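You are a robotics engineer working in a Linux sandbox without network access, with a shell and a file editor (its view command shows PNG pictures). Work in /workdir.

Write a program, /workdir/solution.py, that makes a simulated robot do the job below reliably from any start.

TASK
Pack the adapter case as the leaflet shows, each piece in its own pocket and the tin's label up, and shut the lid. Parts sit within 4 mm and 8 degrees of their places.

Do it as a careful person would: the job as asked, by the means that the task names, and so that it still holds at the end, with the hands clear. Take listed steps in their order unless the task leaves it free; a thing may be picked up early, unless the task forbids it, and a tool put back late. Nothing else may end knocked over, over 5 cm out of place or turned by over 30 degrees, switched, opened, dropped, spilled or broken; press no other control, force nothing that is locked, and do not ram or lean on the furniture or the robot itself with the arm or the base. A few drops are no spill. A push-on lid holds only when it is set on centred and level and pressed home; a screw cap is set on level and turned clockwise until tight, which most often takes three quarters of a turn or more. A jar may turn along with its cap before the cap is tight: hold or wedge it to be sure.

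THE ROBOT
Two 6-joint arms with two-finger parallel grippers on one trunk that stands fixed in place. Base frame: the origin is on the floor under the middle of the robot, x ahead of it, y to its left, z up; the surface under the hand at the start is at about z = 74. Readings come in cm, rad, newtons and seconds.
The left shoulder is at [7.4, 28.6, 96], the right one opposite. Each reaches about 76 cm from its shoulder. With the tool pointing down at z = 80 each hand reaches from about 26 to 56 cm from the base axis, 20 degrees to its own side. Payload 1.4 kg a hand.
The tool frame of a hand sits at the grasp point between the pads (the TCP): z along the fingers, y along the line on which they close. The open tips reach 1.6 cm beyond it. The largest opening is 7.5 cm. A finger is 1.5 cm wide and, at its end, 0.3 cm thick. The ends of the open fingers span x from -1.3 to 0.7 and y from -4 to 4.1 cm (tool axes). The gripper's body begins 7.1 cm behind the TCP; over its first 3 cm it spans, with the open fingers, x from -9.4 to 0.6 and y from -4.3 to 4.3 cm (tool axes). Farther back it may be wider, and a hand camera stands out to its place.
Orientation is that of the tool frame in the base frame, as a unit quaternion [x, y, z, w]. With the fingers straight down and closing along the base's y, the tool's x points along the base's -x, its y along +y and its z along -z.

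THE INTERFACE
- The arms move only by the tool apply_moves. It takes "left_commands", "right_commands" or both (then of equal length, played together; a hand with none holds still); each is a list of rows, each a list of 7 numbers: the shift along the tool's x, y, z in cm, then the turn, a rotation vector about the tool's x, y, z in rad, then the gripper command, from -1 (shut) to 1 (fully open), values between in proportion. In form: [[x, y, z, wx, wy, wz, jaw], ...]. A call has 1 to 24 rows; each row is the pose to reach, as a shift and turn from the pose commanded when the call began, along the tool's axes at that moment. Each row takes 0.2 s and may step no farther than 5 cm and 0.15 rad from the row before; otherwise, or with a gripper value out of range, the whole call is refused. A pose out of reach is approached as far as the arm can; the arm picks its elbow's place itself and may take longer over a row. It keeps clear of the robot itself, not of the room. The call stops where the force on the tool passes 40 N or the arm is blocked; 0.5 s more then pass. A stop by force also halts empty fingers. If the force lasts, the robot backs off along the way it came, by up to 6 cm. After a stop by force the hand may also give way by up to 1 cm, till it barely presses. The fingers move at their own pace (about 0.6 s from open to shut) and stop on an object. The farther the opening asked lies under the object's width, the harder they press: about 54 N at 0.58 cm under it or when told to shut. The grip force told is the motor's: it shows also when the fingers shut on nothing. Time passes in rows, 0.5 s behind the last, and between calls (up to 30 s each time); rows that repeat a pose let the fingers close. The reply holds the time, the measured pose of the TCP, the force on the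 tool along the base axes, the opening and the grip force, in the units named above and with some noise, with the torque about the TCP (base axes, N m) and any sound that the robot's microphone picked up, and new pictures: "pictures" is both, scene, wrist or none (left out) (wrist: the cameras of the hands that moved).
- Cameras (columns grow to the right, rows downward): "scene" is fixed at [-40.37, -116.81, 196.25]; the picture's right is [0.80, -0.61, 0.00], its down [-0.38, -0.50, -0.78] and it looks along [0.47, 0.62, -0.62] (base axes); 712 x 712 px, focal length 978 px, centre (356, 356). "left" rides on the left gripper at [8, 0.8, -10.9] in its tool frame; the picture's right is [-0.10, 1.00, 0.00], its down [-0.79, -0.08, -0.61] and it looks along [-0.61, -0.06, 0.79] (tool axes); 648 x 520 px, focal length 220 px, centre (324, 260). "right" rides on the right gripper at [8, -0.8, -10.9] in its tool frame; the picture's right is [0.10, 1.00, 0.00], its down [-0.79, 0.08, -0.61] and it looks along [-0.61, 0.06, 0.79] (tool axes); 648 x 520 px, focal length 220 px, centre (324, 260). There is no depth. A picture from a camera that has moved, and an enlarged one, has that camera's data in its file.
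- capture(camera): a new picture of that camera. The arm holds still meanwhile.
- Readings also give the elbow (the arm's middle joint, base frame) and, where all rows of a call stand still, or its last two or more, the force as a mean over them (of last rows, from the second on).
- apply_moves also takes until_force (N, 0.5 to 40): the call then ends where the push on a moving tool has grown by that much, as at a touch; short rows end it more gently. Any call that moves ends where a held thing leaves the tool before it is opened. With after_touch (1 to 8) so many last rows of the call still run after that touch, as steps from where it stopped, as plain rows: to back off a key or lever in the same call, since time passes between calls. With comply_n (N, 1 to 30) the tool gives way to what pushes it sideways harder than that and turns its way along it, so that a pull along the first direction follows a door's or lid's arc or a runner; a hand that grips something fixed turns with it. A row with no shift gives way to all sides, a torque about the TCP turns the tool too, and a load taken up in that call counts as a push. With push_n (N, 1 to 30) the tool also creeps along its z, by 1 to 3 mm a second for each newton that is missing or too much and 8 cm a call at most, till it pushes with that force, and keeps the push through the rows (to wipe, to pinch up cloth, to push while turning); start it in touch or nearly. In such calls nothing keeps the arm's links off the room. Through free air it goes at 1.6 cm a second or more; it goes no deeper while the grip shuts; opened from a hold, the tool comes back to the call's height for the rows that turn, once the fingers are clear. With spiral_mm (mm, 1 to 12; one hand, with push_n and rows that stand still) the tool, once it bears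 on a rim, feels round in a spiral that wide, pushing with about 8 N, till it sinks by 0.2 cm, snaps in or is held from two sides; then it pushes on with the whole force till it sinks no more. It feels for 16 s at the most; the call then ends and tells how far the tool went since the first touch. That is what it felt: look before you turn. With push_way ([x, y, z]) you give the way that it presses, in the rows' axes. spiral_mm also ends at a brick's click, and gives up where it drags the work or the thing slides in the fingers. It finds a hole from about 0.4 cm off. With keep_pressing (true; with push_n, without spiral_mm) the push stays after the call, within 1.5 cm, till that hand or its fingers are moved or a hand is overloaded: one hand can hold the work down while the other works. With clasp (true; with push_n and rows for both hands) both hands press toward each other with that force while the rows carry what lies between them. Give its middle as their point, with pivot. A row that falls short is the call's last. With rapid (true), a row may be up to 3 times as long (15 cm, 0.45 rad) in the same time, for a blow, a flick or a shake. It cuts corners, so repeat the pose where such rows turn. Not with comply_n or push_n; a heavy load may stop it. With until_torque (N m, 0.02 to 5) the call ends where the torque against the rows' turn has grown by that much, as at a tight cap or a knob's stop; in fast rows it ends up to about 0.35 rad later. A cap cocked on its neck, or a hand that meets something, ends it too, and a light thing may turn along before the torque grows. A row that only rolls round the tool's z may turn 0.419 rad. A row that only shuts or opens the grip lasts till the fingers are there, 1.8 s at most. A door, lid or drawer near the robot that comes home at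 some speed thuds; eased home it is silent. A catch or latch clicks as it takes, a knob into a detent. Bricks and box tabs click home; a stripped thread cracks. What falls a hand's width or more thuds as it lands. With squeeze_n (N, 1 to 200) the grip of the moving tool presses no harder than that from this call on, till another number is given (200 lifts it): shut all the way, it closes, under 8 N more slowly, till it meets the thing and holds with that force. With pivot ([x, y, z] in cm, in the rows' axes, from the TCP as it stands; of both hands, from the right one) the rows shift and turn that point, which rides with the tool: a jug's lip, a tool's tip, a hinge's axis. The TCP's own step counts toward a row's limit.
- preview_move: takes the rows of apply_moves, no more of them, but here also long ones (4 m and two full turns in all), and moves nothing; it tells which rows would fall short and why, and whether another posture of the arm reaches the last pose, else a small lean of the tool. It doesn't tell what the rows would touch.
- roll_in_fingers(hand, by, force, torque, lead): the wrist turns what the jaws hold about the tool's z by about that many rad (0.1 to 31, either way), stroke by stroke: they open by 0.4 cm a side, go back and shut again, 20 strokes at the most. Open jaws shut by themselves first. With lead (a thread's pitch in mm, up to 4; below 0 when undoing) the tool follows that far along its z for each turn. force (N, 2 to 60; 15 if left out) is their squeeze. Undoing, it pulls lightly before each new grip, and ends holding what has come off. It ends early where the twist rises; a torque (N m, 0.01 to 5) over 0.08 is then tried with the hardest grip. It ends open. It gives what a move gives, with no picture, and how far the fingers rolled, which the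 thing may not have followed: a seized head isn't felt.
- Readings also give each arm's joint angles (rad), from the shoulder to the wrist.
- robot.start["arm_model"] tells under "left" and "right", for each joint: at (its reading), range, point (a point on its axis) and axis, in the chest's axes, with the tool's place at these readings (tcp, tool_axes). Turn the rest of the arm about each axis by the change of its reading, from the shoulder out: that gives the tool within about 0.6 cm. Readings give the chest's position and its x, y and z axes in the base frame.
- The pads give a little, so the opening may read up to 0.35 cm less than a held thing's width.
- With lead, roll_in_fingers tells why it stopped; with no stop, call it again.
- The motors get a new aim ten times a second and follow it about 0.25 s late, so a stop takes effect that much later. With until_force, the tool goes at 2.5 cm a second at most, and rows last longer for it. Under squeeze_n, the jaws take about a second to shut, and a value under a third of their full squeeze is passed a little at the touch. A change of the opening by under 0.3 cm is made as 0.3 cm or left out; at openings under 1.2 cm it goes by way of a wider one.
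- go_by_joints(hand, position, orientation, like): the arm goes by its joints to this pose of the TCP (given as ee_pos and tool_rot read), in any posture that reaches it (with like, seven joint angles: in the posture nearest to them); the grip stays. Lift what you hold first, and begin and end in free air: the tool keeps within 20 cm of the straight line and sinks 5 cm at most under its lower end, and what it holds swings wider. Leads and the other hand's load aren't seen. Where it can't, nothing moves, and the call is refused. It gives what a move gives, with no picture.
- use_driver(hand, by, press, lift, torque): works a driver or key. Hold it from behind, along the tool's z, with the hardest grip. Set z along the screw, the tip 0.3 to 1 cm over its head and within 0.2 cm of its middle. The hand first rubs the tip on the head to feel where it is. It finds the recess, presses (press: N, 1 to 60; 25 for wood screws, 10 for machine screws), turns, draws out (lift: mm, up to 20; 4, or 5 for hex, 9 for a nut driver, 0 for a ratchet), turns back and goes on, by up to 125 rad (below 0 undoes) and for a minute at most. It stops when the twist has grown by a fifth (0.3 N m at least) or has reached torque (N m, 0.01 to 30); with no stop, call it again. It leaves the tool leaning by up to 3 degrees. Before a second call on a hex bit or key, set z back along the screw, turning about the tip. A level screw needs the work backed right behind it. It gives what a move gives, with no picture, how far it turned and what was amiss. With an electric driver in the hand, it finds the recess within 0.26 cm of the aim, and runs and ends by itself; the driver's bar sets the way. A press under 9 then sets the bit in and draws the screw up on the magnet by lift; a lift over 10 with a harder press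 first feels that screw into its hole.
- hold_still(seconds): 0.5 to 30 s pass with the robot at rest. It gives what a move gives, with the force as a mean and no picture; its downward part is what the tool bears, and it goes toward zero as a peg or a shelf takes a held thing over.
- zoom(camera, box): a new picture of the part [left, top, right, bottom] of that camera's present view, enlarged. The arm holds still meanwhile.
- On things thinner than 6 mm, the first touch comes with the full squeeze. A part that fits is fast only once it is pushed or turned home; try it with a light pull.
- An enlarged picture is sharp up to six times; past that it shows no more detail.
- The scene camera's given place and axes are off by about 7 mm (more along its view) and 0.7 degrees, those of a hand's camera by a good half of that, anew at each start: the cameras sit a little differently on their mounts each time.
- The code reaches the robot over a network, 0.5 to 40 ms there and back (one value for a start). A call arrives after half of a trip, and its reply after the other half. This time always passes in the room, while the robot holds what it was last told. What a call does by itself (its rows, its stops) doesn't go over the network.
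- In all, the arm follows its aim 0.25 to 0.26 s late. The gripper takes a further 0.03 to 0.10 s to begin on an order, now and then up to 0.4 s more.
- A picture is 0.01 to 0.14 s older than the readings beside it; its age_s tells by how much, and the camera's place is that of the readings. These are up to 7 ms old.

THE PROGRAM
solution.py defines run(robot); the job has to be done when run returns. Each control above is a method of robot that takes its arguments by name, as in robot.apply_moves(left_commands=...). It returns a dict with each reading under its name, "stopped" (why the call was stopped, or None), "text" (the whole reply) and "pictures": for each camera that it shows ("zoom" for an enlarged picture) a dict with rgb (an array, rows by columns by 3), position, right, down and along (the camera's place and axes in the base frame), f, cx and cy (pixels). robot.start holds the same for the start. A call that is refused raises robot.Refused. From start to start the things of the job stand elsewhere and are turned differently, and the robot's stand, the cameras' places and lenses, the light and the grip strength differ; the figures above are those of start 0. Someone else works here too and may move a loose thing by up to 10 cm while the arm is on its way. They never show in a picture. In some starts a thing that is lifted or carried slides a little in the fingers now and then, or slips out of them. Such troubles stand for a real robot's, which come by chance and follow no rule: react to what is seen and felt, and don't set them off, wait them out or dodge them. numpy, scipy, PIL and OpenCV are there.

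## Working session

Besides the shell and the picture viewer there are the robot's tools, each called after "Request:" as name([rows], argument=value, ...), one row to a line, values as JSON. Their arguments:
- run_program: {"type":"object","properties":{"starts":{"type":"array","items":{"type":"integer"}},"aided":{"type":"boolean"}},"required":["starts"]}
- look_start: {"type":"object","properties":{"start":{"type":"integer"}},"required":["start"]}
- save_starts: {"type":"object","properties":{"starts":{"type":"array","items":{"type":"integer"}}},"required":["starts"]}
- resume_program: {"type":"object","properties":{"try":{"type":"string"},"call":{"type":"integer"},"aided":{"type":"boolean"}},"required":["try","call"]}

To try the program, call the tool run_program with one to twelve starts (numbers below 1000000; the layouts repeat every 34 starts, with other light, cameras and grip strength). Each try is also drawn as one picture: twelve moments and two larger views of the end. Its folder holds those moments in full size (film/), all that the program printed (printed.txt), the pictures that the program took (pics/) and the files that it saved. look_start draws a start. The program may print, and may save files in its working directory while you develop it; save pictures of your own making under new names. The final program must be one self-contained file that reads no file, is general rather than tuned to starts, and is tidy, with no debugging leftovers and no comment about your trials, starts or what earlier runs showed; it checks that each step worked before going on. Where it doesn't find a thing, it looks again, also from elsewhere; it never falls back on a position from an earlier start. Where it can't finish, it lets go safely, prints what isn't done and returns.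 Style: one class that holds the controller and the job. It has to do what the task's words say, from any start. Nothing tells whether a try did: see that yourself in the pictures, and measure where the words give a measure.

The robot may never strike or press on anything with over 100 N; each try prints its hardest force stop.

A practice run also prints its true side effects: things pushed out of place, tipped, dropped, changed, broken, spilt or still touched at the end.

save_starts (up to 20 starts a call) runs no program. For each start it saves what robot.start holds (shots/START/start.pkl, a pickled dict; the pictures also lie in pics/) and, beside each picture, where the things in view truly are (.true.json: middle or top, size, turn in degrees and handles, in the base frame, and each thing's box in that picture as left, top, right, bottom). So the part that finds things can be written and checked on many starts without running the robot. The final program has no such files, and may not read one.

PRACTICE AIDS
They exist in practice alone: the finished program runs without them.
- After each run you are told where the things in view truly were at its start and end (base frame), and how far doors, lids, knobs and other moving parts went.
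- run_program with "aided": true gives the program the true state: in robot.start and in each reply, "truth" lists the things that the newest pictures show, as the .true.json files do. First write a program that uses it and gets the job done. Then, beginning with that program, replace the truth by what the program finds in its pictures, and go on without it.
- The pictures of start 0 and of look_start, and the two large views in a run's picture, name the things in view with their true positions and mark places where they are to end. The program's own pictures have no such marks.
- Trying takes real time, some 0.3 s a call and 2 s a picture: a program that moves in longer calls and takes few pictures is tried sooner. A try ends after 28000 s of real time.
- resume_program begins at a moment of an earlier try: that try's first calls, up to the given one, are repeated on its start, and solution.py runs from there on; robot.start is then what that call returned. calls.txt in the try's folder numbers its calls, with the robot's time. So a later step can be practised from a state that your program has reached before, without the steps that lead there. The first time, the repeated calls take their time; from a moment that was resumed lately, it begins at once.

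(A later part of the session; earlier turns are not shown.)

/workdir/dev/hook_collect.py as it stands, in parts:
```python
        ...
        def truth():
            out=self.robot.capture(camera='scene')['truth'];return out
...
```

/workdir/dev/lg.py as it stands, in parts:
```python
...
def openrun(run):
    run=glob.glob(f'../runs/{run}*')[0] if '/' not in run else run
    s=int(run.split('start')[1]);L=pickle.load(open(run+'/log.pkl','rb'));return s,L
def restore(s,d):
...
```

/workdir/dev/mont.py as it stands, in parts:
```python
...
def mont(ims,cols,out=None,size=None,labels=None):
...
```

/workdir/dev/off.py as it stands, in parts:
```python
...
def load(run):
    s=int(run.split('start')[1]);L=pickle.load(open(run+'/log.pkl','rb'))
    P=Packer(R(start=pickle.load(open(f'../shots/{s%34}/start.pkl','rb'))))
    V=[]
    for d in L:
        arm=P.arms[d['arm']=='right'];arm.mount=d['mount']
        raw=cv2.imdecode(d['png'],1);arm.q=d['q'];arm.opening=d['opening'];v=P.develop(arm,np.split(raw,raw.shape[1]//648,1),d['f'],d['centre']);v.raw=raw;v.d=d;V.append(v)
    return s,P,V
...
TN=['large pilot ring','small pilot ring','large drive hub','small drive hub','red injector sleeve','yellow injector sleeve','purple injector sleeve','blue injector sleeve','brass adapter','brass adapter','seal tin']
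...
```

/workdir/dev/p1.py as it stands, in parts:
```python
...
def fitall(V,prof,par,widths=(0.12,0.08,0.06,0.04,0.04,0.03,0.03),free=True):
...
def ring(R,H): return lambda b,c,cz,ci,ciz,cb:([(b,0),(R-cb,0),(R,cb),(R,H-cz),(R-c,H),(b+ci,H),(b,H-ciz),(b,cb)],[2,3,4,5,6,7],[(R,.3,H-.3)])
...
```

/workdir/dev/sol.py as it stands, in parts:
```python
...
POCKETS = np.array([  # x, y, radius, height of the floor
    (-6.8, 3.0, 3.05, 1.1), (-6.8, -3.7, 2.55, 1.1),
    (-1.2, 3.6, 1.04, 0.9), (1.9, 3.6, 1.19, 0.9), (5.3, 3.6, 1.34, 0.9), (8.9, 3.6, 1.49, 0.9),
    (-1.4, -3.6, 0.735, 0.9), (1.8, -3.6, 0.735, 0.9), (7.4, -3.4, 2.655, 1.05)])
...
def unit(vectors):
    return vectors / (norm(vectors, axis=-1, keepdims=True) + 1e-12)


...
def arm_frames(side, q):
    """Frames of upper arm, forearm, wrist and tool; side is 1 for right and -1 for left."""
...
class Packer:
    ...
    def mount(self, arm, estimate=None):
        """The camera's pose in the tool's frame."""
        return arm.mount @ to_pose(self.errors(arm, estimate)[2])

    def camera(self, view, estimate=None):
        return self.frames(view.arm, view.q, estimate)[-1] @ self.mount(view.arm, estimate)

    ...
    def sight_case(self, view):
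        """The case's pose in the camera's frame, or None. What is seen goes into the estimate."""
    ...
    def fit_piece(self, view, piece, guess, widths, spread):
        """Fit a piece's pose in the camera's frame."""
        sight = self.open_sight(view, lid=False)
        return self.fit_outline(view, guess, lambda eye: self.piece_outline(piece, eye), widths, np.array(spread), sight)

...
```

View /workdir/dev/m0.png

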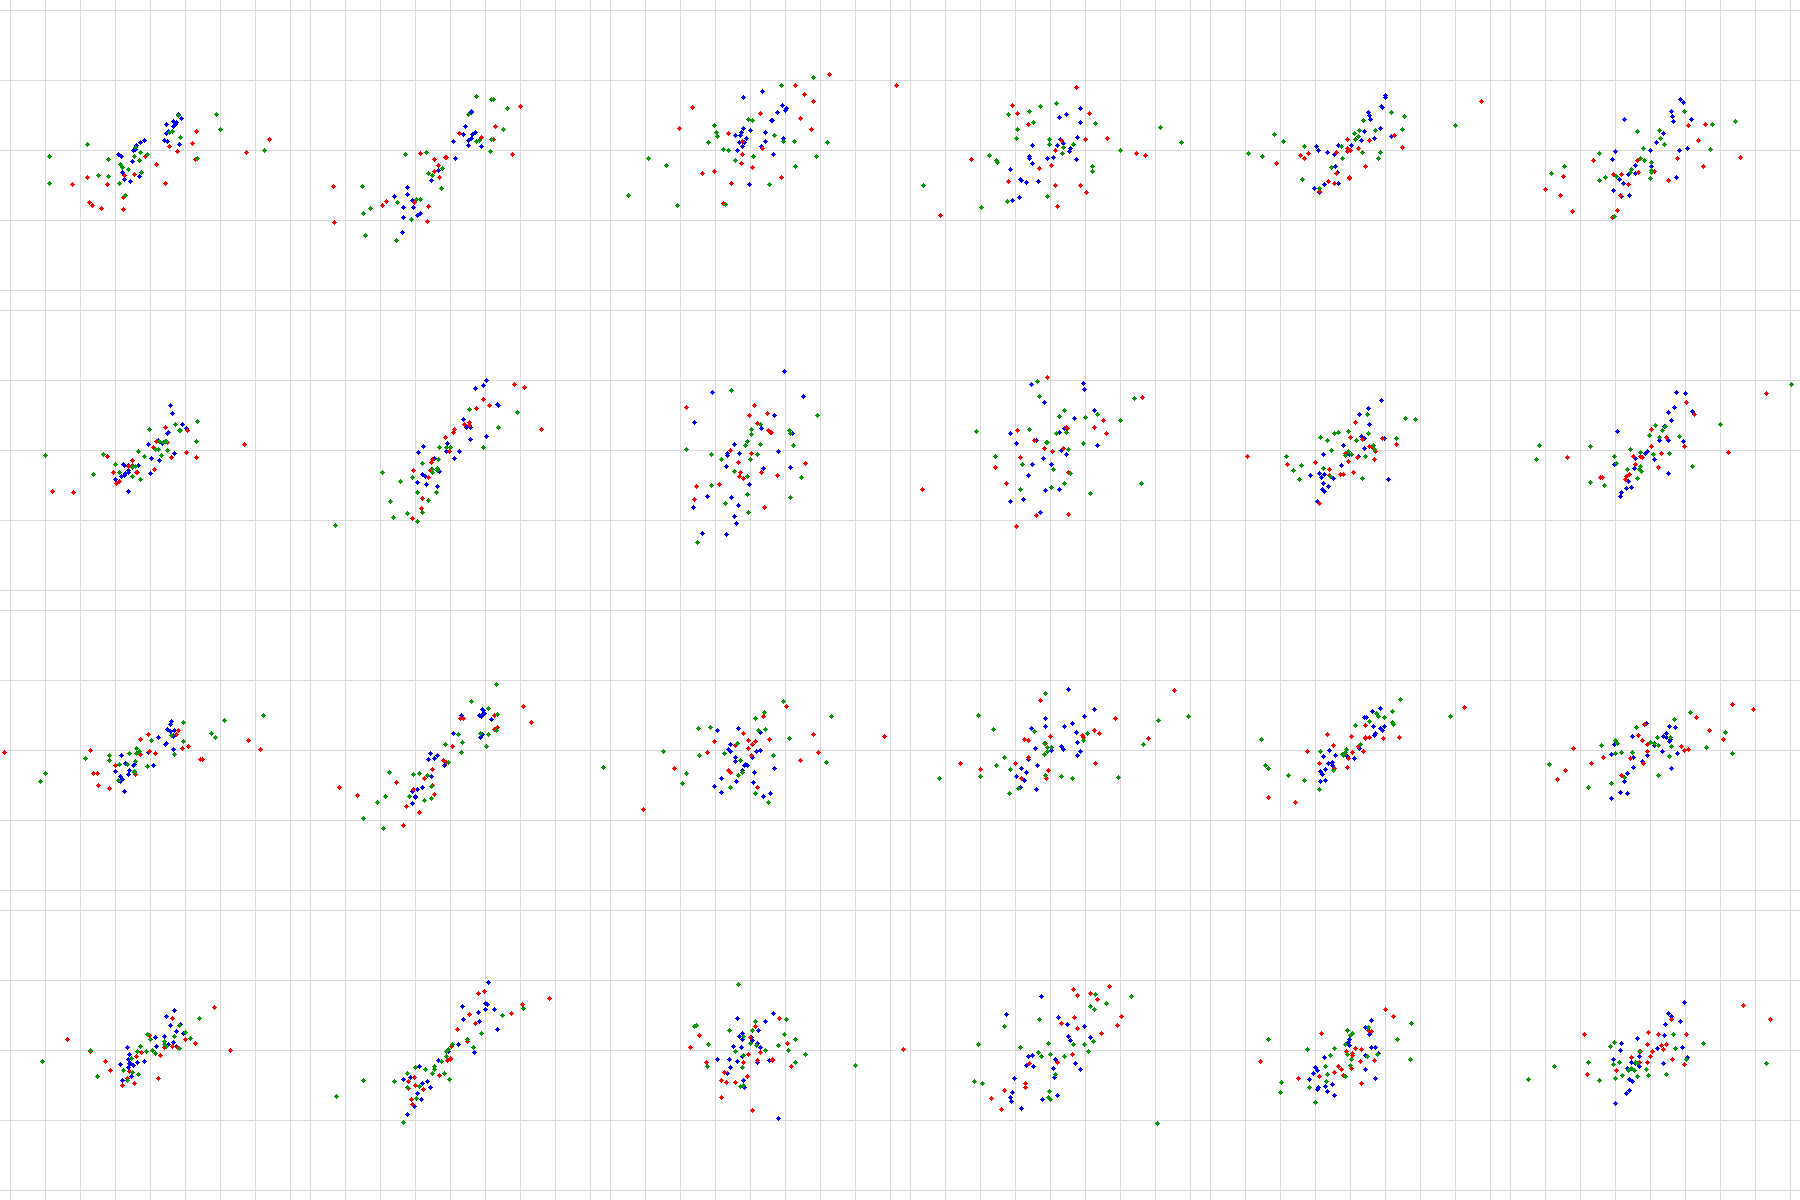

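```bash
cd /workdir/dev; cat > j2.py <<'E'
import pickle,numpy as np
from sol import *
np.set_printoptions(precision=0,suppress=True,linewidth=200)
D=pickle.load(open(f'../runs/015_start2/j.pkl','rb'))
d=[x for x in D if x[0]=='right']
T=lambda q:arm_frames(1,q)[-1][:3,3]*100
for n,k,a0,q0,a1,q1,q2 in d[:36]:
    print(k,'da',(a1-a0)*1000,'dq',(q1-q0)*1000,'lag',(a1-q1)*1000,'| cart(0.1mm) da',T(a1)-T(a0),'dq',T(q1)-T(q0),'lag',T(a1)-T(q1),'creep' if k%5==0 else '',T(q2)-T(q1) if k%5==0 else '')
E
python j2.py | sed 's/\. / /g; s/\.\]/]/g; s/  */ /g'; sed -n 1,12p ../runs/015_start2/calls.txt | cut -c1-300
```

```text
0 da [4 4 4 4 4 4] dq [3 1 5 3 2 3] lag [ 1 5 -5 6 3 4] | cart(0.1mm) da [-28 3 -24] dq [-24 3 -14] lag [-4 2 -7] creep [-4 4 1]
1 da [4 4 4 4 4 4] dq [ 4 8 -3 9 6 12] lag [ 1 0 3 -1 3 -4] | cart(0.1mm) da [-28 2 -24] dq [-22 4 -23] lag [-5 -4 -8] 
2 da [4 4 4 4 4 4] dq [ 3 1 8 -2 5 0] lag [ 3 3 -1 5 2 -0] | cart(0.1mm) da [-28 2 -23] dq [-20 -5 -22] lag [-13 3 -10] 
3 da [4 4 4 4 4 4] dq [3 5 3 5 1 2] lag [3 2 1 4 5 2] | cart(0.1mm) da [-28 2 -23] dq [-27 4 -23] lag [-14 1 -9] 
4 da [4 4 4 4 4 4] dq [4 4 2 6 3 2] lag [4 2 3 2 6 5] | cart(0.1mm) da [-28 2 -22] dq [-27 2 -19] lag [-15 1 -13] 
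5 da [4 4 4 4 4 4] dq [4 5 2 6 3 2] lag [4 2 4 0 8 7] | cart(0.1mm) da [-28 1 -22] dq [-27 2 -20] lag [-17 -0 -15] creep [ 0 -2 -2]
6 da [4 4 4 4 4 4] dq [ 8 2 4 2 10 7] lag [1 2 6 1 2 4] | cart(0.1mm) da [-28 1 -22] dq [-23 8 -15] lag [-22 -5 -20] 
7 da [4 4 4 4 4 4] dq [ 2 1 8 -0 1 8] lag [ 2 5 2 5 4 -0] | cart(0.1mm) da [-28 1 -21] dq [-28 2 -20] lag [-22 -6 -21] 
8 da [-4 -4 -4 -4 -4 -4] dq [-3 3 -5 2 -0 -1] lag [ 1 -1 3 -1 1 -3] | cart(0.1mm) da [28 -1 21] dq [11 -8 2] lag [-5 1 -2] 
9 da [-4 -4 -4 -4 -4 -4] dq [ -4 -1 -3 -3 -4 -12] lag [ 1 -4 1 -2 1 4] | cart(0.1mm) da [28 -1 22] dq [20 -6 8] lag [ 3 6 12] 
10 da [-4 -4 -4 -4 -4 -4] dq [ 1 1 -4 -5 1 3] lag [-4 -9 1 -1 -5 -2] | cart(0.1mm) da [28 -1 22] dq [22 9 6] lag [10 -4 28] creep [1 0 1]
11 da [-4 -4 -4 -4 -4 -4] dq [-4 -5 -3 -5 -3 -3] lag [-3 -8 1 -1 -6 -4] | cart(0.1mm) da [28 -2 22] dq [28 -5 23] lag [ 9 -1 27] 
12 da [-4 -4 -4 -4 -4 -4] dq [-3 -6 -3 -6 -4 -3] lag [-4 -6 -0 1 -6 -5] | cart(0.1mm) da [28 -2 23] dq [30 4 27] lag [ 7 -7 22] 
13 da [-4 -4 -4 -4 -4 -4] dq [ -7 -2 -6 1 -10 -5] lag [-1 -8 2 -4 1 -4] | cart(0.1mm) da [28 -2 23] dq [22 -6 22] lag [13 -3 24] 
14 da [-4 -4 -4 -4 -4 -4] dq [-3 -7 -5 -4 -0 -2] lag [-2 -5 3 -4 -3 -7] | cart(0.1mm) da [28 -2 24] dq [35 -3 36] lag [ 5 -2 11] 
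15 da [-4 -4 -4 -4 -4 -4] dq [-1 0 -2 -4 -2 -9] lag [-4 -9 2 -4 -5 -1] | cart(0.1mm) da [28 -3 24] dq [18 0 6] lag [15 -5 29] creep [-0 2 1]
16 da [-4 -4 -4 -4 -4 -4] dq [-8 -4 -9 -2 -9 1] lag [ -1 -10 8 -7 -0 -6] | cart(0.1mm) da [28 -3 24] dq [41 -5 36] lag [ 2 -5 16] 
17 da [-4 -4 -4 -4 -4 -4] dq [-5 -2 -5 -4 -2 -5] lag [ -0 -12 8 -7 -2 -6] | cart(0.1mm) da [27 -3 25] dq [29 -9 19] lag [-0 1 22] 
18 da [-4 -4 -4 -4 -4 -4] dq [ -4 -9 3 -8 -6 -10] lag [ 0 -7 1 -3 -0 -0] | cart(0.1mm) da [27 -3 25] dq [20 -5 26] lag [ 7 3 21] 
19 da [-4 -4 -4 -4 -4 -4] dq [-5 -3 -5 -2 -4 -2] lag [ 1 -7 2 -5 -1 -2] | cart(0.1mm) da [27 -4 25] dq [25 -6 25] lag [ 9 5 21] 
20 da [4 4 4 4 4 4] dq [ 1 -0 2 1 2 1] lag [ 4 -3 4 -1 1 1] | cart(0.1mm) da [-27 4 -25] dq [-7 -1 -4] lag [-11 10 0] creep [-1 3 -1]
21 da [4 4 4 4 4 4] dq [ 3 -0 3 2 -0 1] lag [4 1 5 1 5 6] | cart(0.1mm) da [-27 3 -25] dq [-14 7 -6] lag [-23 3 -18] 
22 da [4 4 4 4 4 4] dq [3 4 3 6 3 3] lag [ 5 1 6 -0 6 7] | cart(0.1mm) da [-27 3 -25] dq [-27 -0 -22] lag [-23 6 -21] 
23 da [4 4 4 4 4 4] dq [ 5 5 4 3 2 11] lag [4 1 6 1 8 0] | cart(0.1mm) da [-28 3 -24] dq [-29 11 -28] lag [-22 -2 -17] 
24 da [ -3 12 3 -12 7 26] dq [ 4 10 13 -17 15 27] lag [-2 3 -4 6 0 -1] | cart(0.1mm) da [ 11 -8 -51] dq [ -8 -0 -65] lag [ -3 -10 -3] 
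25 da [ 10 -10 -12 -5 -1 -29] dq [ 8 4 -22 7 -2 -24] lag [ -0 -10 6 -5 1 -6] | cart(0.1mm) da [51 42 66] dq [45 37 42] lag [ 3 -5 22] creep [ 0 -1 1]
26 da [-14 -8 -3 -1 3 11] dq [ -6 -11 3 -10 7 10] lag [-8 -7 0 4 -2 -4] | cart(0.1mm) da [ 30 -47 37] dq [ 29 -21 32] lag [ 4 -30 26] 
27 da [ 1 6 1 4 2 -2] dq [ 1 -0 3 -1 -0 -1] lag [-8 -1 -2 9 -0 -5] | cart(0.1mm) da [-15 -5 -24] dq [-8 1 -8] lag [ -4 -36 9] 
28 da [-8 -5 5 -8 -4 -3] dq [-9 2 -2 3 0 -5] lag [-8 -8 5 -2 -5 -4] | cart(0.1mm) da [ 13 -22 6] dq [ 9 -34 -1] lag [ 1 -25 16] 
29 da [ 14 5 9 -10 -4 15] dq [ 5 -1 10 -7 -3 8] lag [ 0 -2 4 -4 -6 3] | cart(0.1mm) da [-26 60 -39] dq [-20 23 -21] lag [-5 12 -3] 
30 da [-13 15 14 13 2 -7] dq [-7 11 11 14 -4 -2] lag [-5 1 7 -5 -0 -2] | cart(0.1mm) da [-72 -75 -87] dq [-71 -42 -68] lag [ -6 -21 -21] creep [0 0 1]
31 da [ 17 16 16 16 3 -15] dq [ 11 18 12 17 2 -15] lag [ 1 -1 11 -6 0 -1] | cart(0.1mm) da [-115 22 -91] dq [-101 5 -91] lag [-20 -4 -23] 
32 da [ 12 -32 2 8 12 -23] dq [ 14 -23 4 10 11 -21] lag [ -1 -10 9 -8 2 -4] | cart(0.1mm) da [ -0 14 106] dq [-22 20 70] lag [ 1 -10 14] 
33 da [-17 -9 -29 33 -14 12] dq [-14 -11 -23 25 -11 9] lag [-4 -8 3 -0 -0 -1] | cart(0.1mm) da [ 30 -24 100] dq [ 30 -20 94] lag [ 1 -14 20] 
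34 da [ 32 28 12 -53 -0 16] dq [ 28 14 8 -46 -1 18] lag [-0 6 8 -7 0 -2] | cart(0.1mm) da [ 27 137 -128] dq [ 42 130 -67] lag [-13 -7 -41] 
35 da [ 14 -16 34 -24 -14 18] dq [ 11 -3 32 -22 -13 12] lag [ 3 -7 9 -9 -1 4] | cart(0.1mm) da [-61 67 -23] dq [-69 48 -68] lag [-5 12 4] creep [ 0 -2 -2]
1 3.4 s apply_moves
2 4.1 s apply_moves
3 5.2 s apply_moves
4 5.9 s apply_moves
5 6.6 s apply_moves
6 7.3 s apply_moves
7 8.1 s apply_moves
8 8.8 s apply_moves
9 9.9 s apply_moves
10 10.6 s apply_moves
11 11.3 s apply_moves
12 12.0 s apply_moves
```

```bash
cd /workdir/dev; cat > p3.py <<'E'
from p1 import *
import io,contextlib
for run in ('013_start2','013_start13'):
  s,L=openrun(run)
  for i,d in enumerate(L):
    if d['tag'] in('after','place') and 'ring' in d['piece']:
        P,v,p=restore(s,d);v.rgb=cv2.GaussianBlur(v.raw.astype(np.float32)/255,(0,0),0.8)
        case=P.sight_case(v)
        g=inv(P.mount(v.arm))@v.arm.held.pose if v.arm.held else case@p.seat
        p.bore-=0.05
        f=P.fit_piece(v,p,g,(0.4,0.2,0.1),(1,1,1,0.01,0.01,1e-4));v.pose=f.pose;v.P=P;v.p=p;v.kin=g
        with contextlib.redirect_stdout(io.StringIO()): fitall([v],ring(p.radius,2.2),(p.radius-.7,.08,.085,.1,.105,.08),widths=(.1,.07,.06,.05,.05),free=False)
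        now=inv(case)@v.pose;eye=inv(case)[:3,3]-now[:3,3];h=inv(P.camera(v))
        print(s,i,d['tag'],p.name,(now[:2,3]-POCKETS[p.pocket,:2]).round(2),'z %.2f tilt %.1f'%(now[2,3],np.degrees(np.arccos(now[2,2]))),'eye',unit(eye).round(2),'in tool',(P.mount(v.arm)@v.pose)[:3,3].round(2))
E
python p3.py
```

```text
2 12 place large ring [-0.12 -0.36] z 5.78 tilt 0.5 eye [0.48 0.21 0.85] in tool [ 0.08 -0.03  2.4 ]
2 13 place large ring [ 0.14 -0.02] z 2.88 tilt 0.3 eye [0.48 0.21 0.85] in tool [ 0.09 -0.02  2.39]
2 14 place large ring [0.23 0.17] z 2.88 tilt 0.6 eye [0.47 0.2  0.86] in tool [ 0.1  -0.02  2.39]
2 15 place large ring [0.24 0.15] z 2.94 tilt 0.6 eye [0.47 0.2  0.86] in tool [ 0.09 -0.02  2.39]
2 16 place large ring [0.18 0.11] z 2.38 tilt 1.5 eye [0.46 0.19 0.87] in tool [ 0.08 -0.03  2.4 ]
2 17 place large ring [0.03 0.19] z 2.26 tilt 1.5 eye [0.47 0.19 0.87] in tool [ 0.08 -0.03  2.39]
2 18 after large ring [-0.02 -0.06] z 1.01 tilt 0.6 eye [0.37 0.16 0.92] in tool [-0.18  0.2   6.72]
2 26 place small ring [ 0.06 -0.01] z 5.81 tilt 0.2 eye [ 0.49 -0.59  0.64] in tool [ 0.91 -0.02  2.44]
2 27 place small ring [-0.08  0.13] z 3.21 tilt 0.3 eye [ 0.5  -0.59  0.64] in tool [ 0.92 -0.02  2.43]
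2 28 place small ring [ 0.13 -0.07] z 2.71 tilt 0.3 eye [ 0.49 -0.59  0.64] in tool [ 0.92 -0.02  2.44]
2 29 place small ring [-0.02  0.04] z 2.01 tilt 0.3 eye [ 0.49 -0.59  0.64] in tool [ 0.92 -0.03  2.44]
2 30 place small ring [-0.03  0.06] z 1.73 tilt 0.4 eye [ 0.49 -0.59  0.64] in tool [ 0.92 -0.02  2.44]
2 31 after small ring [-0.03  0.05] z 1.03 tilt 0.3 eye [ 0.41 -0.51  0.76] in tool [ 2.41 -0.06  5.81]
13 13 place large ring [-0.24 -0.55] z 5.62 tilt 1.1 eye [-0.04 -0.84  0.53] in tool [ 0.82 -0.01  2.1 ]
13 14 place large ring [-0.11 -0.46] z 3.34 tilt 1.2 eye [-0.05 -0.84  0.54] in tool [ 0.83 -0.01  2.09]
13 15 place large ring [-0.05 -0.37] z 2.23 tilt 1.6 eye [-0.05 -0.84  0.54] in tool [ 0.83 -0.01  2.08]
13 16 place large ring [-0.06 -0.34] z 2.22 tilt 1.7 eye [-0.05 -0.84  0.55] in tool [ 0.83 -0.01  2.08]
13 17 place large ring [-0.07 -0.32] z 2.22 tilt 1.6 eye [-0.05 -0.84  0.54] in tool [ 0.83 -0.01  2.08]
13 18 place large ring [-0.07 -0.32] z 2.23 tilt 1.6 eye [-0.05 -0.84  0.54] in tool [ 0.83 -0.01  2.08]
13 19 place large ring [-0.08 -0.3 ] z 2.24 tilt 1.2 eye [-0.06 -0.84  0.54] in tool [ 0.83 -0.01  2.08]
13 20 place large ring [-0.08 -0.3 ] z 2.24 tilt 1.3 eye [-0.06 -0.84  0.54] in tool [ 0.84 -0.01  2.08]
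13 21 place large ring [-0.09 -0.28] z 2.22 tilt 1.5 eye [-0.05 -0.84  0.54] in tool [ 0.84 -0.01  2.07]
13 22 place large ring [-0.09 -0.28] z 2.23 tilt 1.5 eye [-0.05 -0.84  0.54] in tool [ 0.84 -0.01  2.07]
```

```bash
cd /workdir; ls runs; grep -il "thud\|click" runs/*/*.txt | head; cd dev; python - <<'E'
from lg import *
print({(t['name'],t['tilt']) for s in range(34) for t in truth(s) if t['name'] in TN})
print([int([t for t in truth(s) if t['name']=='adapter case'][0]['yaw']) for s in range(34)])
ims=[]
for r,ks in (('014_start2',[2,3,6]),('014_start18',[2,6,7])):
    s,L=openrun(r)
    for k in ks: ims.append(cv2.imdecode(L[k]['png'],1)[...,::-1].copy())
mont(ims,2,'m0.png',(972,390))
E
```

```text
002_start1
004_start2
004_start3
005_start3
006_start3
007_start13
007_start27
007_start3
007_start37
008_start3
009_start3
010_start2
010_start31
011_start0
011_start7
012_start12
012_start16
012_start20
012_start24
012_start27
012_start28
012_start6
012_start8
013_start13
013_start2
014_start18
014_start2
015_start13
015_start2
{('seal tin', 0), ('purple injector sleeve', 0), ('small pilot ring', 0), ('brass adapter', 0), ('large drive hub', 0), ('blue injector sleeve', 0), ('yellow injector sleeve', 0), ('large pilot ring', 0), ('red injector sleeve', 0), ('small drive hub', 0)}
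[142, -98, -175, -101, -88, -117, -81, 72, -93, 2, 105, -89, 92, -178, 43, -49, -168, 125, -80, 72, 167, 161, -104, -12, 155, -93, 13, -82, 151, 97, -71, -85, -179, -173]
```

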